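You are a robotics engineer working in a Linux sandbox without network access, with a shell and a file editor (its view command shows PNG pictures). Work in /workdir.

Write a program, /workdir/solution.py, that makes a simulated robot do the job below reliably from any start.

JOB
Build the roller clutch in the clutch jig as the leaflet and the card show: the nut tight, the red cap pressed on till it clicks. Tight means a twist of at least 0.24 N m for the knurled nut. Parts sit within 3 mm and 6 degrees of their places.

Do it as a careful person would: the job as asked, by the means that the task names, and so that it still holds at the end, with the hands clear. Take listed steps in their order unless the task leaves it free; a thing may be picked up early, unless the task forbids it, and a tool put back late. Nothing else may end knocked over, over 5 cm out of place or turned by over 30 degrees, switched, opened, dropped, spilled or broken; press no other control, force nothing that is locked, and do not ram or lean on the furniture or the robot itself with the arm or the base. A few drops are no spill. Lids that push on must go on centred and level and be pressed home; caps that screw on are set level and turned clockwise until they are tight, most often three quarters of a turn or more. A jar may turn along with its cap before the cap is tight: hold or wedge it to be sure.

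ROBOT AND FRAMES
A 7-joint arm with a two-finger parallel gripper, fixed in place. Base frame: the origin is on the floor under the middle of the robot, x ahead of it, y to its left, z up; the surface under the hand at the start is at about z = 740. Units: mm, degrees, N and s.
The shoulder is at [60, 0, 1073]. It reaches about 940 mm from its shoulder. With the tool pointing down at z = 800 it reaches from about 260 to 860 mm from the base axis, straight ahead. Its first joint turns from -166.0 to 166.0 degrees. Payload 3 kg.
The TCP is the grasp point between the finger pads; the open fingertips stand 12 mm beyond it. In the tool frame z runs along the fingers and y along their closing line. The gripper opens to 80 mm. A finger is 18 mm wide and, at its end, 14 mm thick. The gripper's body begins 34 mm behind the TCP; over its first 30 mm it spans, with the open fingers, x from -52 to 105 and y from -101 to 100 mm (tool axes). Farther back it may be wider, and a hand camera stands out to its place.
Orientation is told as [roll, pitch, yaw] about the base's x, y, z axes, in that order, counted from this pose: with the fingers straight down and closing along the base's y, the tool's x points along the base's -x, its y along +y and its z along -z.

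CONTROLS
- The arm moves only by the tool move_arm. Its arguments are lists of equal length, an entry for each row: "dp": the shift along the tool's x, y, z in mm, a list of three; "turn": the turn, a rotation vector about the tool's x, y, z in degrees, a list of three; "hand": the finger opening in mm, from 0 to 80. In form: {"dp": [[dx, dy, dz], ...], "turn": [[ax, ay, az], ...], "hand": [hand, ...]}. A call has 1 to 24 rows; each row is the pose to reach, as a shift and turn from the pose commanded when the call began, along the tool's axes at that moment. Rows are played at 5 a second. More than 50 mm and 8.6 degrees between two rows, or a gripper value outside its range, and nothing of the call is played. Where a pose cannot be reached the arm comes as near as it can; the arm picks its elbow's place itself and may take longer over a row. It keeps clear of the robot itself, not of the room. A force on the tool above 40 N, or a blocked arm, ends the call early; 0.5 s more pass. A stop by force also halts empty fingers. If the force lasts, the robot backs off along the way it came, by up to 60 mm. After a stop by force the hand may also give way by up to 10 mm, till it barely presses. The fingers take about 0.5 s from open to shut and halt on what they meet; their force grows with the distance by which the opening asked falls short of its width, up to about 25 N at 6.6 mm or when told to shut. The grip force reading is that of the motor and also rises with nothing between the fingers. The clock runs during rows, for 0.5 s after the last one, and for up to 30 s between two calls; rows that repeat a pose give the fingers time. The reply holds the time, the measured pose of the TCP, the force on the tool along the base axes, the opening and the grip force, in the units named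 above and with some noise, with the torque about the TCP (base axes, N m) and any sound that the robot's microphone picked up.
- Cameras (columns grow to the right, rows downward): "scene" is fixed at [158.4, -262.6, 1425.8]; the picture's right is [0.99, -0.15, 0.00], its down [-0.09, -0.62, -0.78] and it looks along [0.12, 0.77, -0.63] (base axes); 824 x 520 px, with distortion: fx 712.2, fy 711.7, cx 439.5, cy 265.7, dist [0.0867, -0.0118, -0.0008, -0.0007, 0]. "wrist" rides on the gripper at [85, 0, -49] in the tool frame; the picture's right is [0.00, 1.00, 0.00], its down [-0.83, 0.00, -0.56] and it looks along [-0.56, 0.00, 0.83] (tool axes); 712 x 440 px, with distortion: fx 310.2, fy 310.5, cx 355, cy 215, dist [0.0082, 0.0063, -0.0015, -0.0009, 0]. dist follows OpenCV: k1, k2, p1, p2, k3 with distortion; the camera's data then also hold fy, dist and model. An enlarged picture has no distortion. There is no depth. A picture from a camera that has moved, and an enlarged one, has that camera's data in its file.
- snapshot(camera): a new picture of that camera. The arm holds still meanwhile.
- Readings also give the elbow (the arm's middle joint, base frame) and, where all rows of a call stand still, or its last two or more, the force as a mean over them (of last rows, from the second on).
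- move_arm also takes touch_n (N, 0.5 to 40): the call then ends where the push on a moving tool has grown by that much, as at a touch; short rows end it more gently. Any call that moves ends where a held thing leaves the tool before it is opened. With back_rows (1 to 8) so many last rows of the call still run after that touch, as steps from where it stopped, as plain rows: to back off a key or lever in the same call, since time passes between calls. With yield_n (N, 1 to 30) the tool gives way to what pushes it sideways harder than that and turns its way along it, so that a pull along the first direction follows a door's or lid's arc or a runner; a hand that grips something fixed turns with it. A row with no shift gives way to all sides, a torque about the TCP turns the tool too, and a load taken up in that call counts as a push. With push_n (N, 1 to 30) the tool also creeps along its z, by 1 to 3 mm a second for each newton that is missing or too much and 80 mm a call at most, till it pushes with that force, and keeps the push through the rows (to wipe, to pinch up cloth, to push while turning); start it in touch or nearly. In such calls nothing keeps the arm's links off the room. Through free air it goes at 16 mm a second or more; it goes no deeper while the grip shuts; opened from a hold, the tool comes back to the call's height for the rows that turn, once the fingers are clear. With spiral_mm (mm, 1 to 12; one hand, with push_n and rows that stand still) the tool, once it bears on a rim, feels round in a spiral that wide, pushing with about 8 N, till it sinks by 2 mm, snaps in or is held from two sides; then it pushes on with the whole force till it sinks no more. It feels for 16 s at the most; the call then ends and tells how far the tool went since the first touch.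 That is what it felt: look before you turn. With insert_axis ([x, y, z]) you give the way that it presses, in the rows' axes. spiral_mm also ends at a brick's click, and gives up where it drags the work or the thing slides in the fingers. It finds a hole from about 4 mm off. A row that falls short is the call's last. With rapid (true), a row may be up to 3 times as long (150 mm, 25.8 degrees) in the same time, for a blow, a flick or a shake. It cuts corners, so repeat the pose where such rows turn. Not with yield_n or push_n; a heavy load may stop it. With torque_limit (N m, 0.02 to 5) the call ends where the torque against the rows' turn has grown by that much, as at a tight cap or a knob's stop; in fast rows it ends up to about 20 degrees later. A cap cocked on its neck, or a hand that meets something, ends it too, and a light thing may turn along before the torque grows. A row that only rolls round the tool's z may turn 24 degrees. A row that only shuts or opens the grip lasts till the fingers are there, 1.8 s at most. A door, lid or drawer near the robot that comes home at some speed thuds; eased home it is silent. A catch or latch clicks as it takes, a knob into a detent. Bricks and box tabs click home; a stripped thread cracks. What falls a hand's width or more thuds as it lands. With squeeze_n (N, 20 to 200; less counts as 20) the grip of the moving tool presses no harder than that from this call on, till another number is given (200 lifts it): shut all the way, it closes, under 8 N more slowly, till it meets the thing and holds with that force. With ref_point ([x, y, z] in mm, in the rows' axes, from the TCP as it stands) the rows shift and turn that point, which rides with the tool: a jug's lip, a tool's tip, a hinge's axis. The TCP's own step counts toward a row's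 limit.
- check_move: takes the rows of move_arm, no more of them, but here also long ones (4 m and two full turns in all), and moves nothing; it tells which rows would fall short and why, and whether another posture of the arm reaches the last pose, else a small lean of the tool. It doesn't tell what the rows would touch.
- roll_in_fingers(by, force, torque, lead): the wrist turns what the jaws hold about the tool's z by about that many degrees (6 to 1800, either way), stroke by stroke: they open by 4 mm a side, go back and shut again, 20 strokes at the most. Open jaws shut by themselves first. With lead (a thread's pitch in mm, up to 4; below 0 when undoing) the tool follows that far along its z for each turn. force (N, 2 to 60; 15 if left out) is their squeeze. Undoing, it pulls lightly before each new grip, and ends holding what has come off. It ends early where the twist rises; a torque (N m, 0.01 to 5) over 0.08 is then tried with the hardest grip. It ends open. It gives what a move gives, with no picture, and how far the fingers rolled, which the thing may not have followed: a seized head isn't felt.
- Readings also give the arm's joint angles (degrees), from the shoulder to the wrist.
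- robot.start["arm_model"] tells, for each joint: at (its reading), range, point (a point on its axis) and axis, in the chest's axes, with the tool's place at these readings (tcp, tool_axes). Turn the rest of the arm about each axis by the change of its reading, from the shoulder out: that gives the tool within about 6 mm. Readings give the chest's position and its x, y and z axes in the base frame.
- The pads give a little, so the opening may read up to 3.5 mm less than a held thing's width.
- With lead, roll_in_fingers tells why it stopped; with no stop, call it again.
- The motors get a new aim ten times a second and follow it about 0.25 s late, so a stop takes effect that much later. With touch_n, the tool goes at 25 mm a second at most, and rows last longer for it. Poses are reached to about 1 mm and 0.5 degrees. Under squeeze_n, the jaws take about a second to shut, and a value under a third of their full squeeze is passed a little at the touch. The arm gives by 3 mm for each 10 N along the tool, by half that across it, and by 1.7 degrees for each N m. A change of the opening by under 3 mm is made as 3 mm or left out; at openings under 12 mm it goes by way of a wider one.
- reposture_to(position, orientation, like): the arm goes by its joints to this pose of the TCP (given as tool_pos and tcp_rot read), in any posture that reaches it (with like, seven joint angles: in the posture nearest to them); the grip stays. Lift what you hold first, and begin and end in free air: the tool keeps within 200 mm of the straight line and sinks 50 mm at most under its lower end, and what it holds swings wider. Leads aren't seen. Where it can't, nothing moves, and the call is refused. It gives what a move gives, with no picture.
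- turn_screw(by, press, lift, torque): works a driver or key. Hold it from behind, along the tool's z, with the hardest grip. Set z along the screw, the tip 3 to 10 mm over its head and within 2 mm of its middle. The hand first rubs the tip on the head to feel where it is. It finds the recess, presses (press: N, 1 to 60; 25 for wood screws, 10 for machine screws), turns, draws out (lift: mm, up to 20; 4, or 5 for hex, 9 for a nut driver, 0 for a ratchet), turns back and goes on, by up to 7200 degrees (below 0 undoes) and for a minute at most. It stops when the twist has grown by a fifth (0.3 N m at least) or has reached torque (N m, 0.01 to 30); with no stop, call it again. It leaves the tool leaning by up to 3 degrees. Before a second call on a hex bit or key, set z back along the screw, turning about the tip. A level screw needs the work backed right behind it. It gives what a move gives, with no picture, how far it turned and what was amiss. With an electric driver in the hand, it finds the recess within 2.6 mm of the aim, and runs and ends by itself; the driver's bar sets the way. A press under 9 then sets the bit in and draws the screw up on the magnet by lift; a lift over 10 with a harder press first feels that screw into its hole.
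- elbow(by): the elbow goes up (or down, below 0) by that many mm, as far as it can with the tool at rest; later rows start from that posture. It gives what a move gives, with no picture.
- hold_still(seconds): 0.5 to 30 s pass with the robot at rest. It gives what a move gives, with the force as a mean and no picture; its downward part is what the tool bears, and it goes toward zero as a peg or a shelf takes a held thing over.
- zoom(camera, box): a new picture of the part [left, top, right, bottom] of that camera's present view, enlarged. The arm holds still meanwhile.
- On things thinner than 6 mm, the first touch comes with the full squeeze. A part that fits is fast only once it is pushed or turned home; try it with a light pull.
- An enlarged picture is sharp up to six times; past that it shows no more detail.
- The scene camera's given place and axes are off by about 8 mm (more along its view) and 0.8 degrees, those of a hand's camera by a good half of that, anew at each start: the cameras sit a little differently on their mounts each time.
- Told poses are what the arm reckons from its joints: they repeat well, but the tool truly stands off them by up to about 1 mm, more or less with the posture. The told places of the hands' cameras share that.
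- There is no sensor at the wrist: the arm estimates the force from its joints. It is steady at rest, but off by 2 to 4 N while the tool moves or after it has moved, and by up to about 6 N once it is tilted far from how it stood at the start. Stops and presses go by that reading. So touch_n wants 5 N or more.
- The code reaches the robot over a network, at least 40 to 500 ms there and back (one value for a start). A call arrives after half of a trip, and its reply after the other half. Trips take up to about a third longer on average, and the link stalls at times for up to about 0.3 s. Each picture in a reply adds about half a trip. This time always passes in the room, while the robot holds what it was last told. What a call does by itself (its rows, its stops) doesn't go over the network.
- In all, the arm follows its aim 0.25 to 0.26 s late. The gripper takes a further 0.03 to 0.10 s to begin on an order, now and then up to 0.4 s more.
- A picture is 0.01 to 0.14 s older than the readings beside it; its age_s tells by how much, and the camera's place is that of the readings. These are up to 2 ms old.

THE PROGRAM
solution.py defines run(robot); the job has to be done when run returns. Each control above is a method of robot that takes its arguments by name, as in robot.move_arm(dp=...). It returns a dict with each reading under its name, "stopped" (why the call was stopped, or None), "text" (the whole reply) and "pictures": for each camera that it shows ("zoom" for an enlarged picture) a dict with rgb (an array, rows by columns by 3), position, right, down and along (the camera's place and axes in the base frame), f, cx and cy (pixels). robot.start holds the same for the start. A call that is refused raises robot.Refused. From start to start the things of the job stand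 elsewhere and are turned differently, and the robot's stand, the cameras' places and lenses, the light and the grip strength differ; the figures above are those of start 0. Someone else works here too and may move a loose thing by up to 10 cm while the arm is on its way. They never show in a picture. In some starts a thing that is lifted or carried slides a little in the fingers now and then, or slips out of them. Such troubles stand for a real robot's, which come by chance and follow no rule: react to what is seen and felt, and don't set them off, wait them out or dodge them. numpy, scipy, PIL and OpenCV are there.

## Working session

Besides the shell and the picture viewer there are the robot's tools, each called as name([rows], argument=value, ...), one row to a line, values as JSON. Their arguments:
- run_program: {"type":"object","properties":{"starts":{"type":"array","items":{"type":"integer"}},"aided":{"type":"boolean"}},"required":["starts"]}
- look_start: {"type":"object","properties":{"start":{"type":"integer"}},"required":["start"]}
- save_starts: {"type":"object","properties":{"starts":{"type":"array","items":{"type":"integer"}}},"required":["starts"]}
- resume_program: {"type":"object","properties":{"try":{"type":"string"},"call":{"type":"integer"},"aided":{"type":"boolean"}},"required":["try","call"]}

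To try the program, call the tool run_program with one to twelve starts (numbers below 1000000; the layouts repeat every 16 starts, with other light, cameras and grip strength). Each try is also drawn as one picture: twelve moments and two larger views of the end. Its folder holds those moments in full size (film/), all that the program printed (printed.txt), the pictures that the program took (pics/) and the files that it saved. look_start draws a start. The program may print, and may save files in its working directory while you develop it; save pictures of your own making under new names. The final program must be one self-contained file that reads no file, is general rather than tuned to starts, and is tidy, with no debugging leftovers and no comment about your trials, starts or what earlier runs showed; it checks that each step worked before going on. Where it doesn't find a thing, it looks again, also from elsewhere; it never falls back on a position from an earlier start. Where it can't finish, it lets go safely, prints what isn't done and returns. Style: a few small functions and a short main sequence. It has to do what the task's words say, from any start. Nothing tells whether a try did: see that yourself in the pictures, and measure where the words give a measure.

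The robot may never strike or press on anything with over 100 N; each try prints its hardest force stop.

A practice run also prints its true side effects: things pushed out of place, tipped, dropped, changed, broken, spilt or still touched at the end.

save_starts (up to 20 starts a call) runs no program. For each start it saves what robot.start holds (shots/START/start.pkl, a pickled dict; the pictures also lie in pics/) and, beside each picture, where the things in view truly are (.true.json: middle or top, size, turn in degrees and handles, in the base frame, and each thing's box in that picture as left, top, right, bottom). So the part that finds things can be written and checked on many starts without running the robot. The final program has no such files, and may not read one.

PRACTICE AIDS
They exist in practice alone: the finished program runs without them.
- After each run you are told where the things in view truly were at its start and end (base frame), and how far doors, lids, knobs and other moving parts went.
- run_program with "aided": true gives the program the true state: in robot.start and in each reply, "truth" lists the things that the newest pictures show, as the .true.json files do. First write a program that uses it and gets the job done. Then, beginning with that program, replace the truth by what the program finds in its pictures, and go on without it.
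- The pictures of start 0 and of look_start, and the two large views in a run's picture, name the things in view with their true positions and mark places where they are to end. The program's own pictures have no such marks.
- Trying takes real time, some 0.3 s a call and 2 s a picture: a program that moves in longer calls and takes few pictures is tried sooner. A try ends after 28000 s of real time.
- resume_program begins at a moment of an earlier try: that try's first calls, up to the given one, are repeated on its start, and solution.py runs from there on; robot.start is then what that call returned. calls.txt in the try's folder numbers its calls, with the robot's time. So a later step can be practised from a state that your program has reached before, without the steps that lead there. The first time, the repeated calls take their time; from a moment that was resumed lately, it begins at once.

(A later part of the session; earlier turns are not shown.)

View /workdir/pics/a.png

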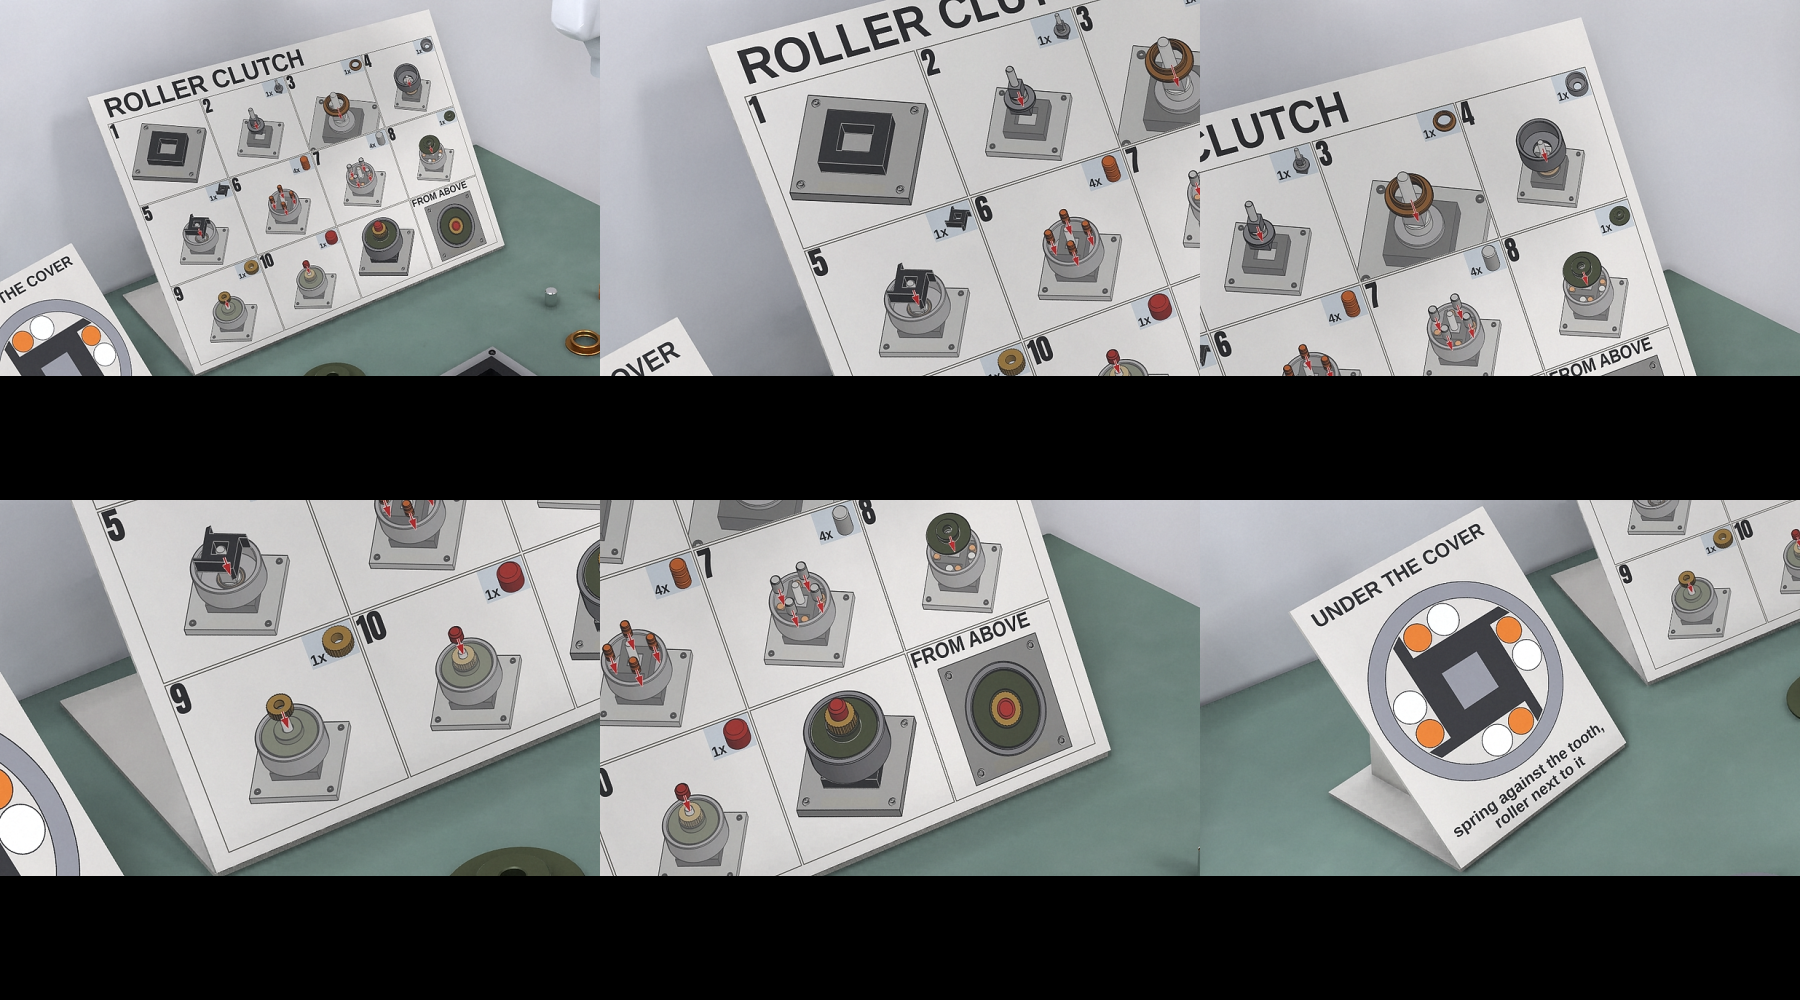

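View /workdir/pics/b.png

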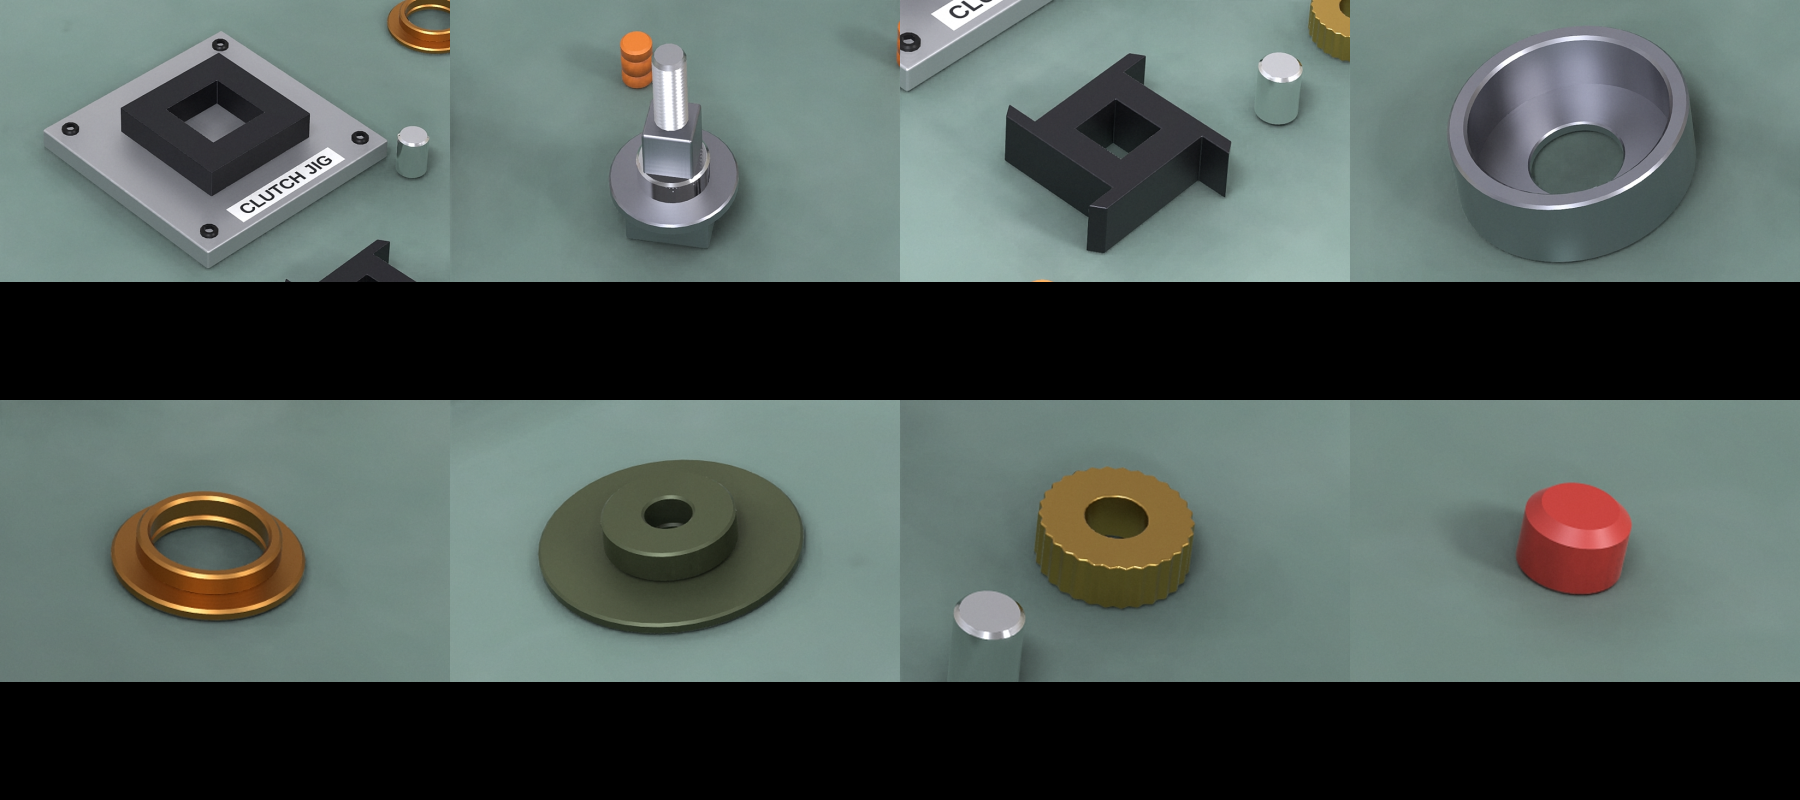

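```bash
cd /workdir; python3 - <<'E'
import pickle,json,numpy as np
for i in range(16):
    t=json.load(open(f'/workdir/shots/{i}/pics/000_scene.true.json'))
    d={}
    for x in t['things']: d[x['name']]=(x['size'],x['foot_top_z'])
    print(i,' '.join(f"{k.split()[-1]}:{v[0][0]:.0f}x{v[0][2]:.0f}@{v[1][0]:.0f}" for k,v in d.items()))
    extra=[x for x in t['things'] if set(x)-{'name','centre','size','yaw','tilt','foot_top_z','box'}]
    if extra: print(extra)
E
python3 -c "
import cv2,numpy as np
ims=[cv2.resize(cv2.imread(f'shots/{i}/pics/000_wrist.png'),None,fx=.6,fy=.6,interpolation=cv2.INTER_AREA) for i in range(16)]
cv2.imwrite(f'pics/w.png',np.vstack([np.hstack(ims[4*n:4*n+4]) for n in range(4)]))
"
```

```text
0 shaft:46x81@740 bush:44x9@740 drum:86x30@740 star:63x19@740 spring:12x20@740 roller:14x20@740 cover:71x13@740 nut:32x11@740 cap:19x14@740
1 shaft:46x81@740 bush:44x9@740 drum:86x30@740 star:63x19@740 spring:12x20@740 roller:14x20@740 cover:71x13@740 nut:32x11@740 cap:19x14@740
2 shaft:46x81@740 bush:44x9@740 drum:86x30@740 star:63x19@740 spring:12x20@740 roller:14x20@740 cover:71x13@740 nut:32x11@740 cap:19x14@740 card:150x179@740
3 shaft:46x81@740 bush:44x9@740 drum:86x30@740 star:63x19@740 spring:12x20@740 roller:14x20@740 cover:71x13@740 nut:32x11@740 cap:19x14@740
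4 shaft:46x81@740 bush:44x9@740 drum:86x30@740 star:63x19@740 spring:12x20@740 roller:14x20@740 cover:71x13@740 nut:32x11@740 cap:19x14@740 leaflet:420x265@740
5 shaft:46x81@740 bush:44x9@740 drum:86x30@740 star:63x19@740 spring:12x20@740 roller:14x20@740 cover:71x13@740 nut:32x11@740 cap:19x14@740
6 shaft:46x81@740 bush:44x9@740 drum:86x30@740 star:63x19@740 spring:12x20@740 roller:14x20@740 cover:71x13@740 nut:32x11@740 cap:19x14@740
7 shaft:46x81@740 bush:44x9@740 drum:86x30@740 star:63x19@740 spring:12x20@740 roller:14x20@740 cover:71x13@740 nut:32x11@740 cap:19x14@740 plug:14x40@738
8 shaft:46x81@740 bush:44x9@740 drum:86x30@740 star:63x19@740 spring:12x20@740 roller:14x20@740 cover:71x13@740 nut:32x11@740 cap:19x14@740 leaflet:420x265@740
9 shaft:46x81@740 bush:44x9@740 drum:86x30@740 star:63x19@740 spring:12x20@740 roller:14x20@740 cover:71x13@740 nut:32x11@740 cap:19x14@740
10 shaft:46x81@740 bush:44x9@740 drum:86x30@740 star:63x19@740 spring:12x20@740 roller:14x20@740 cover:71x13@740 nut:32x11@740 cap:19x14@740Traceback (most recent call last):
  File "<stdin>", line 5, in <module>
KeyError: 'size'
```

View /workdir/pics/w.png

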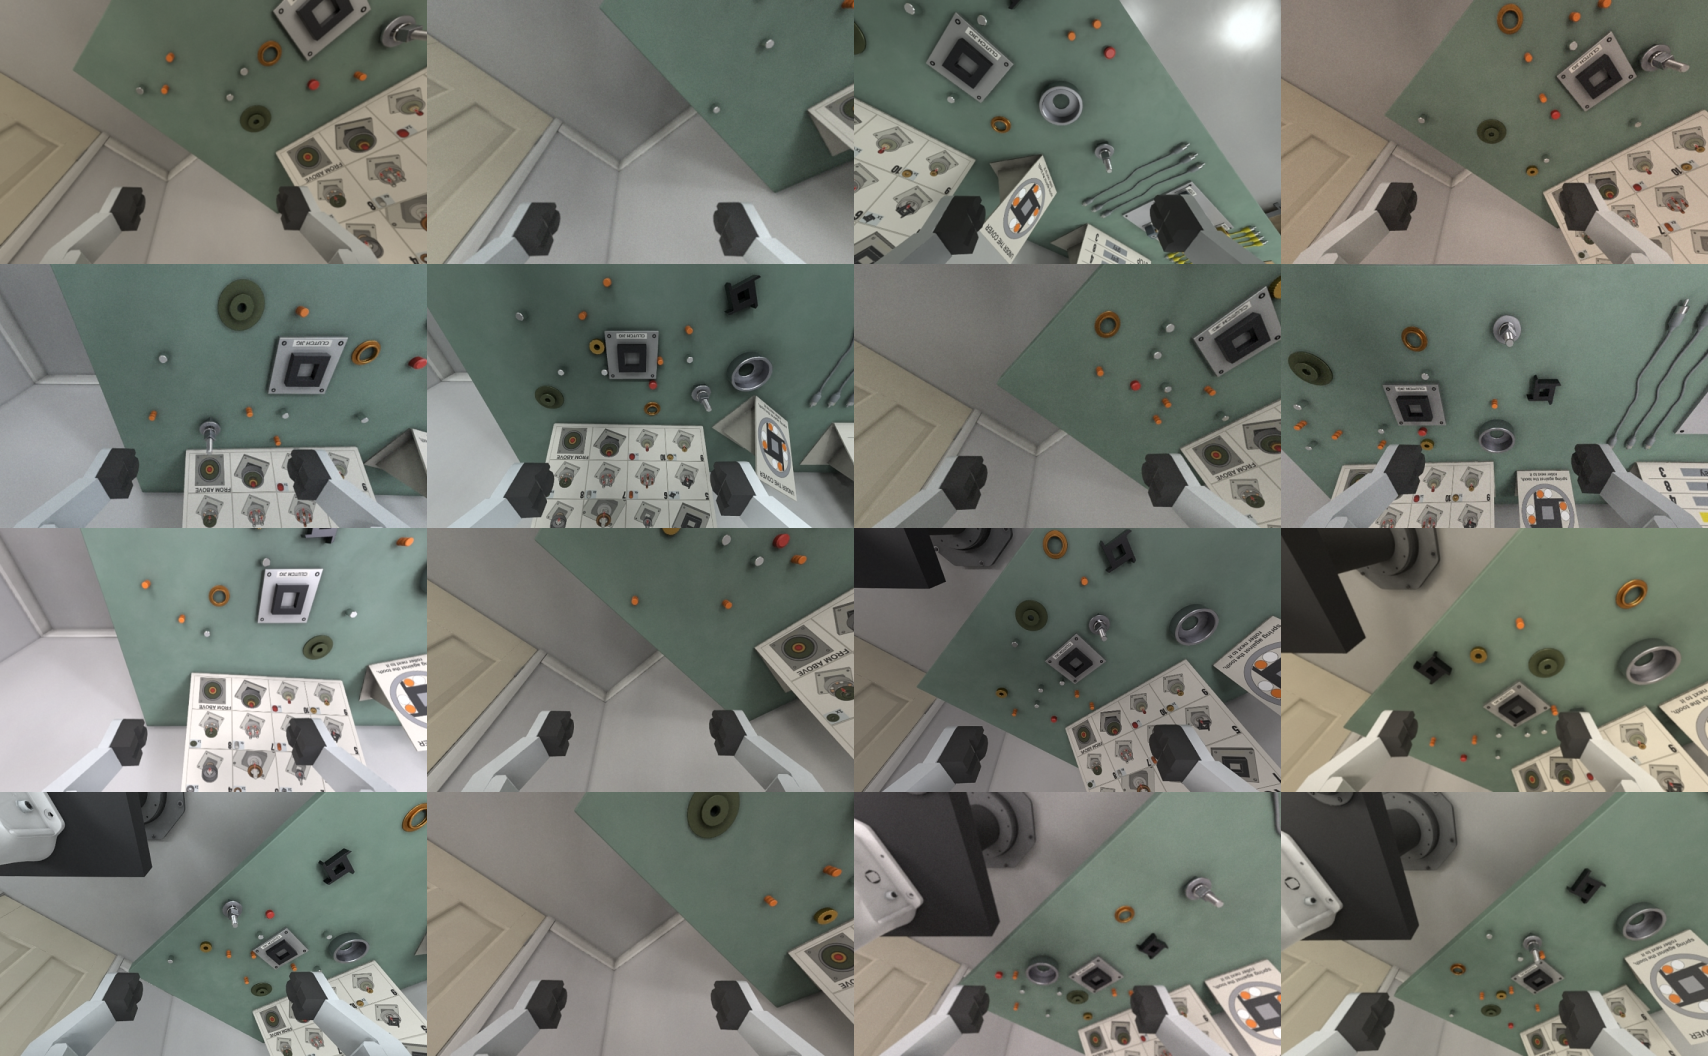

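```bash
cd /workdir; cat > solution.py <<'E'
import os,time,sys
import numpy as np
def run(robot):
    print(os.getcwd(), os.path.exists('/workdir/shots'), sys.version, os.cpu_count())
    print(robot.start.keys())
    print(robot.start['truth'])
    t=time.time()
    r=robot.move_arm(dp=[[-20,20,0],[-40,60,0],[-60,100,0]],turn=[[0,0,0]]*3,hand=[80]*3)
    print(time.time()-t, r.keys(), r['pictures'].keys()); print(r['text']); print(r.get('truth'))
    t=time.time()
    r=robot.snapshot(camera='wrist')
    print(time.time()-t, r.keys(), r['pictures'].keys()); print(r['text'])
    t=time.time()
    r=robot.zoom(camera='wrist',box=[300,100,500,300])
    print(time.time()-t, r.keys(), r['pictures'].keys()); print(r['text']);print(r['pictures']['zoom']['rgb'].shape)
    t=time.time()
    r=robot.hold_still(seconds=0.5)
    print(time.time()-t, r.keys(), r['pictures'].keys()); print(r['text'])
    t=time.time()
    r=robot.check_move(dp=[[-600,20,0],[0,0,200]],turn=[[0,0,0],[0,0,170]],hand=[80]*2)
    print(time.time()-t, r)
    t=time.time()
    r=robot.move_arm(dp=[[0,0,0]]*2,turn=[[0,0,10],[0,0,30]],hand=[0]*2)
    print(time.time()-t, r['text'])
    r=robot.move_arm(dp=[[0,0,0]]*2,turn=[[8,0,0],[8,8,0]],hand=[20]*2)
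    print(time.time()-t, r['text'])
E
```

```text
(no output)
```

run_program(starts=[8], aided=true)

```text
start 8: the program ran to its end; ended at 6 s after 7 calls; force stops 0; side effects: none; picture: runs/003_start8/film.png
truly, at the start (base frame, mm): clutch shaft middle [349.0, 335.0, 780.0], turned -51.0 degrees; bronze bush middle [500.0, -16.0, 744.0], turned -56.0 degrees; clutch drum middle [454.0, 420.0, 755.0], turned 76.0 degrees; cam star middle [376.0, 156.0, 750.0], turned 3.0 degrees; rubber spring middle [407.0, 305.0, 750.0], turned 107.0 degrees; steel roller middle [535.0, 269.0, 750.0], turned -126.0 degrees; rubber spring middle [546.0, -98.0, 750.0], turned -117.0 degrees; steel roller middle [579.0, -43.0, 750.0], turned -180.0 degrees; rubber spring middle [342.0, 222.0, 750.0], turned 109.0 degrees; steel roller middle [361.0, 98.0, 750.0], turned 86.0 degrees; rubber spring middle [474.0, -161.0, 750.0], turned -63.0 degrees; steel roller middle [434.0, 68.0, 750.0], turned -45.0 degrees; clutch cover middle [628.0, 231.0, 746.0], turned -146.0 degrees; knurled nut middle [369.0, 50.0, 745.0], turned -90.0 degrees; thread cap middle [319.0, -141.0, 747.0], turned -1.0 degrees; clutch leaflet middle [815.0, 115.0, 873.0], turned -94.0 degrees
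truly, at the end (base frame, mm): clutch shaft middle [349.0, 335.0, 780.0], turned -51.0 degrees; bronze bush middle [500.0, -16.0, 744.0], turned -56.0 degrees; clutch drum middle [454.0, 420.0, 755.0], turned 76.0 degrees; cam star middle [376.0, 156.0, 750.0], turned 3.0 degrees; rubber spring middle [407.0, 305.0, 750.0], turned 107.0 degrees; steel roller middle [535.0, 269.0, 750.0], turned -126.0 degrees; rubber spring middle [546.0, -98.0, 750.0], turned -117.0 degrees; steel roller middle [579.0, -43.0, 750.0], turned -180.0 degrees; rubber spring middle [342.0, 222.0, 750.0], turned 109.0 degrees; steel roller middle [361.0, 98.0, 750.0], turned 86.0 degrees; rubber spring middle [474.0, -161.0, 750.0], turned -63.0 degrees; steel roller middle [434.0, 68.0, 750.0], turned -45.0 degrees; clutch cover middle [628.0, 231.0, 746.0], turned -146.0 degrees; knurled nut middle [369.0, 50.0, 745.0], turned -90.0 degrees; thread cap middle [319.0, -141.0, 747.0], turned -1.0 degrees; clutch leaflet middle [815.0, 115.0, 873.0], turned -94.0 degrees
 'yaw': 107.0, 'tilt': 0, 'foot_top_z': [740.0, 760.0]}, {'name': 'steel roller', 'centre': [535.0, 269.0, 750.0], 'size': [14.0, 14.0, 20.0], 'yaw': -126.0, 'tilt': 0, 'foot_top_z': [740.0, 760.0]}, {'name': 'rubber spring', 'centre': [546.0, -98.0, 750.0], 'size': [12.0, 12.0, 20.0], 'yaw': -117.0, 'tilt': 0, 'foot_top_z': [740.0, 760.0]}, {'name': 'steel roller', 'centre': [579.0, -43.0, 750.0], 'size': [14.0, 14.0, 20.0], 'yaw': -180.0, 'tilt': 0, 'foot_top_z': [740.0, 760.0]}, {'name': 'rubber spring', 'centre': [342.0, 222.0, 750.0], 'size': [12.0, 12.0, 20.0], 'yaw': 109.0, 'tilt': 0, 'foot_top_z': [740.0, 760.0]}, {'name': 'steel roller', 'centre': [361.0, 98.0, 750.0], 'size': [14.0, 14.0, 20.0], 'yaw': 86.0, 'tilt':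 0, 'foot_top_z': [740.0, 760.0]}, {'name': 'rubber spring', 'centre': [474.0, -161.0, 750.0], 'size': [12.0, 12.0, 20.0], 'yaw': -63.0, 'tilt': 0, 'foot_top_z': [740.0, 760.0]}, {'name': 'steel roller', 'centre': [434.0, 68.0, 750.0], 'size': [14.0, 14.0, 20.0], 'yaw': -45.0, 'tilt': 0, 'foot_top_z': [740.0, 760.0]}, {'name': 'clutch cover', 'centre': [628.0, 231.0, 746.0], 'size': [71.0, 71.0, 13.0], 'yaw': -146.0, 'tilt': 0, 'foot_top_z': [740.0, 753.0]}, {'name': 'knurled nut', 'centre': [369.0, 50.0, 745.0], 'size': [32.0, 32.0, 11.0], 'yaw': -90.0, 'tilt': 0, 'foot_top_z': [740.0, 751.0]}, {'name': 'thread cap', 'centre': [319.0, -141.0, 747.0], 'size': [19.0, 19.0, 14.0], 'yaw': -1.0, 'tilt': 0, 'foot_top_z': [740.0, 753.0]}, {'name': 'clutch leaflet', 'centre': [815.0, 115.0, 873.0], 'size': [420.0, 193.0, 265.0], 'yaw': -94.0, 'tilt': 0, 'foot_top_z': [740.0, 1005.0]}], 'pictures': {}}
0.8302640914916992 t: 4.8
tool_pos: [532.5, 71.2, 1084.4]
tcp_rot: [0.0, 0.0, -29.9]
wrist_force: [-0.7, -0.5, 0.5]
wrist_torque: [0.02, -0.05, 0.12]
opening: 0.0
grasp_force: 28.3
joint angles: [-0.3, -12.6, 8.4, 130.6, 2.1, 61.9, 36.9]
elbow: [71.0, 12.0, 1398.9]
joints allow a turn about the tool's z of: [80.0, -250.0]
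chest position: [0.0, -0.0, 1073.2]
chest axes: [[1.0, 0.0, 0.0], [0.0, 1.0, 0.0], [0.0, 0.0, 1.0]]
1.348207950592041 t: 5.8
tool_pos: [532.3, 71.0, 1084.2]
tcp_rot: [-8.1, 7.9, -30.6]
wrist_force: [-0.8, 0.7, 0.0]
wrist_torque: [-0.08, -0.07, 0.21]
opening: 20.0
grasp_force: 0.0
joint angles: [-0.8, -6.0, 9.5, 121.5, -0.4, 75.5, 38.7]
elbow: [107.9, 13.0, 1396.2]
joints allow a turn about the tool's z of: [80.0, -250.0]
chest position: [-0.1, -0.0, 1073.2]
chest axes: [[1.0, 0.0, 0.0001], [0.0, 1.0, 0.0], [-0.0001, 0.0, 1.0]]
```

look_start(start=8)

```text
t: 0.0
tool_pos: [472.5, -28.1, 1083.5]
tcp_rot: [0.0, 0.0, 0.0]
wrist_force: [0.0, 0.0, 0.0]
wrist_torque: [0.0, 0.0, 0.0]
opening: 80.1
grasp_force: 0.0
joint angles: [-2.3, -24.0, -1.5, 141.6, -0.7, 62.4, -3.3]
elbow: [7.2, 0.1, 1395.1]
chest position: [0.0, -0.0, 1073.2]
chest axes: [[1.0, 0.0, 0.0], [0.0, 1.0, 0.0], [0.0, 0.0, 1.0]]
pictures: runs/004_start8/pics/000_scene.png, runs/004_start8/pics/000_wrist.png
```

```bash
cd /workdir; cut -c1-420 runs/003_start8/printed.txt; ls runs/003_start8/pics; cat runs/003_start8/calls.txt
```

```text
/workdir/runs/003_start8 True 3.13.15 (main, Aug  5 2026, 12:25:43) [GCC 15.3.0] 2
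dict_keys(['stopped', 'text', 't', 'tool_pos', 'tcp_rot', 'wrist_force', 'wrist_torque', 'opening', 'grasp_force', 'joint angles', 'elbow', 'chest position', 'chest axes', 'truth', 'pictures', 'arm_model'])
[{'name': 'clutch shaft', 'centre': [349.0, 335.0, 780.0], 'size': [46.0, 46.0, 81.0], 'yaw': -51.0, 'tilt': 0, 'foot_top_z': [740.0, 821.0]}, {'name': 'bronze bush', 'centre': [500.0, -16.0, 744.0], 'size': [44.0, 44.0, 9.0], 'yaw': -56.0, 'tilt': 0, 'foot_top_z': [740.0, 749.0]}, {'name': 'clutch drum', 'centre': [454.0, 420.0, 755.0], 'size': [86.0, 86.0, 30.0], 'yaw': 76.0, 'tilt': 0, 'foot_top_z': [740.0, 770.0]
0.914827823638916 dict_keys(['stopped', 'text', 't', 'tool_pos', 'tcp_rot', 'wrist_force', 'wrist_torque', 'opening', 'grasp_force', 'joint angles', 'elbow', "joints allow a turn about the tool's z of", 'chest position', 'chest axes', 'truth', 'pictures']) dict_keys([])
t: 1.9
tool_pos: [532.6, 71.1, 1084.6]
tcp_rot: [0.0, 0.0, 0.0]
wrist_force: [-1.3, -0.5, -2.3]
wrist_torque: [-0.05, -0.05, 0.06]
opening: 80.1
grasp_force: 0.0
joint angles: [2.4, -12.6, 5.8, 130.6, 1.5, 61.9, 7.5]
elbow: [70.9, 8.9, 1398.8]
joints allow a turn about the tool's z of: [110.0, -220.0]
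chest position: [0.0, -0.0, 1073.2]
chest axes: [[1.0, 0.0, 0.0], [0.0, 1.0, 0.0], [0.0, 0.0, 1.0]]
[{'name': 'clutch shaft', 'centre': [349.0, 335.0, 780.0], 'size': [46.0, 46.0, 81.0], 'yaw': -51.0, 'tilt': 0, 'foot_top_z': [740.0, 821.0]}, {'name': 'bronze bush', 'centre': [500.0, -16.0, 744.0], 'size': [44.0, 44.0, 9.0], 'yaw': -56.0, 'tilt': 0, 'foot_top_z': [740.0, 749.0]}, {'name': 'clutch drum', 'centre': [454.0, 420.0, 755.0], 'size': [86.0, 86.0, 30.0], 'yaw': 76.0, 'tilt': 0, 'foot_top_z': [740.0, 770.0]
1.1658830642700195 dict_keys(['stopped', 'text', 'taken', 'truth', 'pictures']) dict_keys(['wrist'])
taken
0.8083980083465576 dict_keys(['stopped', 'text', '2.22 times; it has an f, cx and cy of its own', 'truth', 'pictures']) dict_keys(['zoom'])
2.22 times; it has an f, cx and cy of its own
(443, 712, 3)
0.5271432399749756 dict_keys(['stopped', 'text', 't', 'tool_pos', 'tcp_rot', 'wrist_force', 'mean force', 'wrist_torque', 'opening', 'grasp_force', 'joint angles', 'elbow', 'chest position', 'chest axes', 'truth', 'pictures']) dict_keys([])
t: 3.2
tool_pos: [532.5, 71.1, 1084.5]
tcp_rot: [0.0, 0.0, 0.0]
wrist_force: [-1.4, -0.4, -2.3]
mean force: [-1.35, -0.43, -2.31]
wrist_torque: [-0.06, -0.05, 0.07]
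opening: 80.1
grasp_force: 0.0
joint angles: [2.4, -12.6, 5.8, 130.6, 1.5, 61.9, 7.5]
elbow: [70.9, 8.9, 1398.8]
chest position: [0.0, -0.0, 1073.2]
chest axes: [[1.0, 0.0, 0.0], [0.0, 1.0, 0.0], [0.0, 0.0, 1.0]]
0.8375074863433838 {'stopped': None, 'text': 'would fall short: row 1, 2 (row 1: the arm is stretched; short by 303.0 mm and 0.0 degrees; another posture of the arm reaches the last pose)', 'would fall short': 'row 1, 2 (row 1: the arm is stretched; short by 303.0 mm and 0.0 degrees; another posture of the arm reaches the last pose)', 'truth': [{'name': 'clutch shaft', 'centre': [349.0, 335.0, 780.0], 'size': [46.0, 
0.8302640914916992 t: 4.8
tool_pos: [532.5, 71.2, 1084.4]
tcp_rot: [0.0, 0.0, -29.9]
wrist_force: [-0.7, -0.5, 0.5]
wrist_torque: [0.02, -0.05, 0.12]
opening: 0.0
grasp_force: 28.3
joint angles: [-0.3, -12.6, 8.4, 130.6, 2.1, 61.9, 36.9]
elbow: [71.0, 12.0, 1398.9]
joints allow a turn about the tool's z of: [80.0, -250.0]
chest position: [0.0, -0.0, 1073.2]
chest axes: [[1.0, 0.0, 0.0], [0.0, 1.0, 0.0], [0.0, 0.0, 1.0]]
1.348207950592041 t: 5.8
tool_pos: [532.3, 71.0, 1084.2]
tcp_rot: [-8.1, 7.9, -30.6]
wrist_force: [-0.8, 0.7, 0.0]
wrist_torque: [-0.08, -0.07, 0.21]
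opening: 20.0
grasp_force: 0.0
joint angles: [-0.8, -6.0, 9.5, 121.5, -0.4, 75.5, 38.7]
elbow: [107.9, 13.0, 1396.2]
joints allow a turn about the tool's z of: [80.0, -250.0]
chest position: [-0.1, -0.0, 1073.2]
chest axes: [[1.0, 0.0, 0.0001], [0.0, 1.0, 0.0], [-0.0001, 0.0, 1.0]]
000_scene.json
000_scene.png
000_wrist.json
000_wrist.png
002_wrist.json
002_wrist.png
003_zoom.json
003_zoom.png
1 1.9 s move_arm
2 2.0 s snapshot
3 2.1 s zoom
4 3.2 s hold_still
5 3.3 s check_move
6 4.8 s move_arm
7 5.8 s move_arm
```

View /workdir/runs/003_start8/film.png

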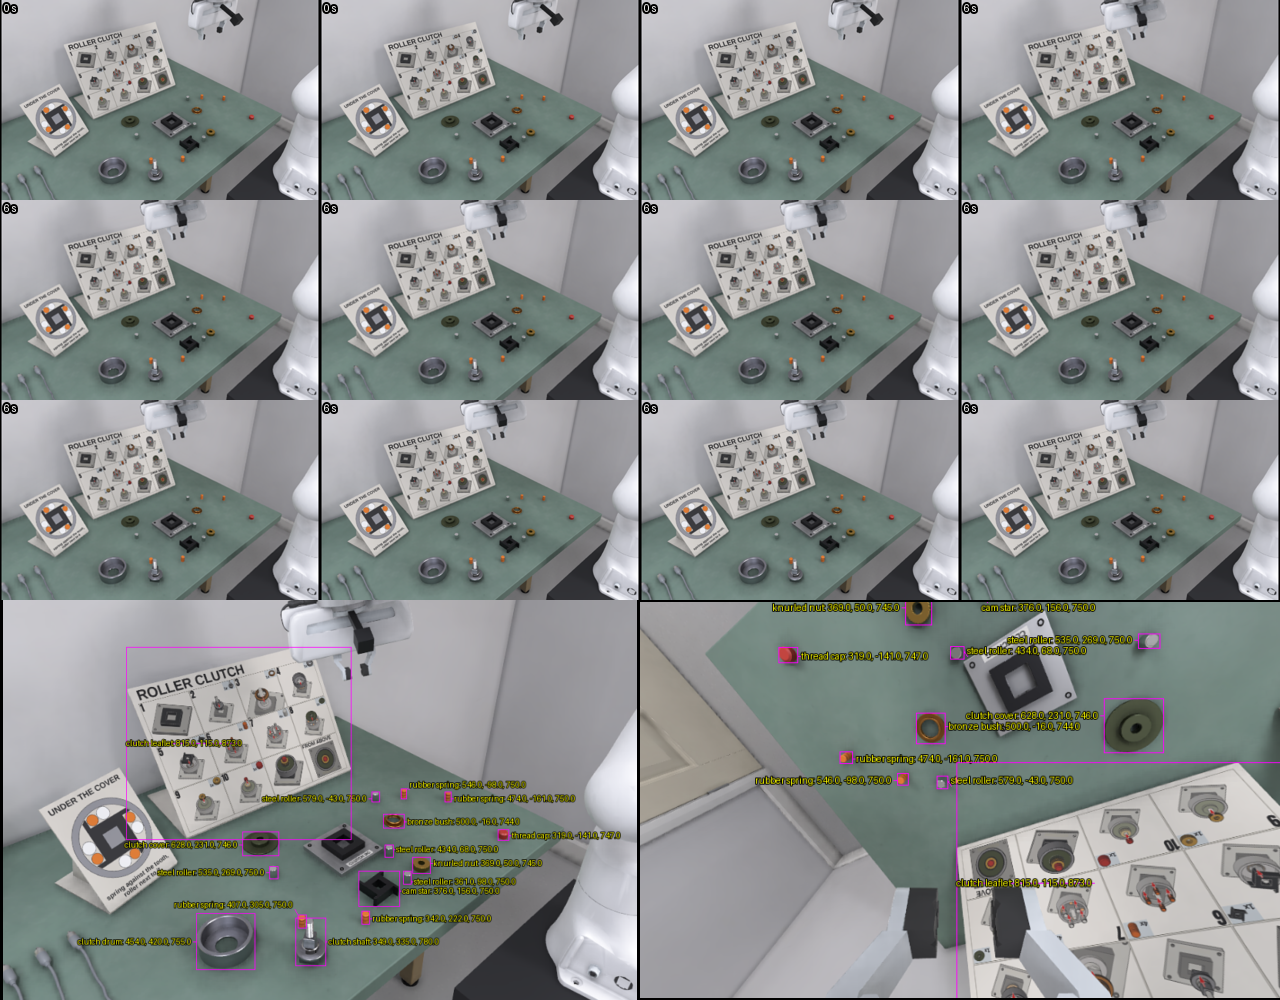

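```bash
mkdir -p /workdir/dev; cd /workdir; cat > dev/base.py <<'E'
import numpy as np, cv2, pickle, json, time
from scipy.spatial.transform import Rotation as Rot
DOWN=np.diag([-1.,1,-1])
def facing(yaw,pitch=0.,roll=0.):
    return Rot.from_euler('xyz',[roll,pitch,yaw],degrees=True).as_matrix()@DOWN
class Arm:
    def __init__(s,robot):
        s.robot=robot; s.read(robot.start); s.hand=s.opening; s.log=[]
    def read(s,r):
        s.last=r
        if 'tool_pos' in r:
            s.pos=np.array(r['tool_pos'],float); a=r['tcp_rot']; s.rot=facing(a[2],a[1],a[0]); s.opening=r['opening']; s.force=np.array(r['wrist_force']); s.joints=r['joint angles']
        if 'truth' in r: s.truth=r['truth']
        return r
    def go(s,pos=None,rot=None,hand=None,step=45.,rest=0,turn_step=8.,**kw):
        pos=s.pos if pos is None else np.array(pos,float); rot=s.rot if rot is None else rot
        if hand is not None: s.hand=hand
        while True:
            d=s.rot.T@(pos-s.pos); w=Rot.from_matrix(s.rot.T@rot).as_rotvec(degrees=True)
            n=max(1,int(np.ceil(max(np.linalg.norm(d)/step,np.linalg.norm(w)/turn_step))))
            m=min(n,24-rest); fr=[(i+1)/n for i in range(m)]+([1.]*rest if m==n else [])
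            r=s.read(s.robot.move_arm(dp=[(d*f).tolist() for f in fr],turn=[(w*f).tolist() for f in fr],hand=[float(s.hand)]*len(fr),**kw))
            if m==n or r['stopped']: return r
    def snap(s,tag='',cam='wrist'):
        p=s.robot.snapshot(camera=cam); s.read(p); p=p['pictures'][cam]; s.keep(tag,p); return p
    def zoom(s,box,tag='',cam='wrist'):
        p=s.robot.zoom(camera=cam,box=[int(b) for b in box]); s.read(p); p=p['pictures']['zoom']; s.keep(tag,p); return p
    def keep(s,tag,p):
        q=dict(p); q['png']=cv2.imencode('.png',q.pop('rgb'))[1]
        s.log.append(dict(tag=tag,pic=q,pos=s.pos.copy(),rot=s.rot.copy(),opening=s.opening,joints=s.joints,truth=getattr(s,'truth',None)))
    def dump(s): pickle.dump(s.log,open('log.pkl','wb'))
    def say(s,tag=''):
        r=s.last
        print(tag,'t',r.get('t'),'pos',r.get('tool_pos'),'rot',r.get('tcp_rot'),'F',r.get('wrist_force'),'T',r.get('wrist_torque'),'open',r.get('opening'),r.get('grasp_force'),'stop',r['stopped'],{k:v for k,v in r.items() if k not in KNOWN})
KNOWN={'stopped','text','t','tool_pos','tcp_rot','wrist_force','wrist_torque','opening','grasp_force','joint angles','elbow','chest position','chest axes','truth','pictures','arm_model',"joints allow a turn about the tool's z of"}
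def load(run):
    L=pickle.load(open(f'/workdir/runs/{run}/log.pkl','rb'))
    for e in L: e['pic']['rgb']=cv2.imdecode(e['pic'].pop('png'),1)
    return L
def axes(p): return np.array([p['right'],p['down'],p['along']],float)
def project(p,X):
    c=(np.atleast_2d(X)-p['position'])@axes(p).T; x=c[:,0]/c[:,2]; y=c[:,1]/c[:,2]
    if 'dist' in p:
        k1,k2,p1,p2,k3=p['dist']; r=x*x+y*y; g=1+r*(k1+r*(k2+r*k3))
        x,y=x*g+2*p1*x*y+p2*(r+2*x*x),y*g+p1*(r+2*y*y)+2*p2*x*y
    return np.stack([p['f']*x+p['cx'],p.get('fy',p['f'])*y+p['cy']],1)
def ortho(p,c,half,z,res):
    g=np.arange(-half,half+1e-6,res); X,Y=np.meshgrid(c[0]+g,c[1]-g)
    uv=project(p,np.stack([X.ravel(),Y.ravel(),np.full(X.size,z)],1)).reshape(*X.shape,2).astype(np.float32)
    return cv2.remap(p['rgb'],uv[...,0],uv[...,1],cv2.INTER_LINEAR)
def box_around(p,X,rad):
    uv=project(p,X)[0]; d=(np.array(X)-p['position'])@p['along']; h=rad*p['f']/d; H,W=p['rgb'].shape[:2]
    h=max(h,H/12); w=h*W/H
    w=min(w,W/2); h=min(h,H/2)
    u=np.clip(uv[0],w,W-w); v=np.clip(uv[1],h,H-h)
    return [u-w,v-h,u+w,v+h]
def save(name,im): cv2.imwrite(f'/workdir/pics/{name}.png',im[...,::-1] if im.ndim==3 else im)
def grid(ims,cols,w=None,h=None):
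    w=w or ims[0].shape[1]; h=h or ims[0].shape[0]; out=[]
    for im in ims:
        if im.ndim==2: im=np.dstack([im]*3)
        s=min(w/im.shape[1],h/im.shape[0]); im=cv2.resize(im,None,fx=s,fy=s,interpolation=cv2.INTER_AREA) if s!=1 else im
        o=np.zeros((h,w,3),np.uint8); o[:im.shape[0],:im.shape[1]]=im[:h,:w]; out.append(o)
    while len(out)%cols: out.append(np.zeros((h,w,3),np.uint8))
    return np.vstack([np.hstack(out[i:i+cols]) for i in range(0,len(out),cols)])
E
python3 - <<'E'
import sys; sys.path.insert(0,'/workdir/dev')
from base import *
ims=[]
for i in range(16):
    s=pickle.load(open(f'/workdir/shots/{i}/start.pkl','rb'))
    t=json.load(open(f'/workdir/shots/{i}/pics/000_scene.true.json'))
    im=ortho(s['pictures']['scene'],(400,350 if i not in (2,4,7,8) else 0),550,748,2.5)
    ims.append(im)
save('o',grid(ims,4))
E
```

```text
(no output)
```

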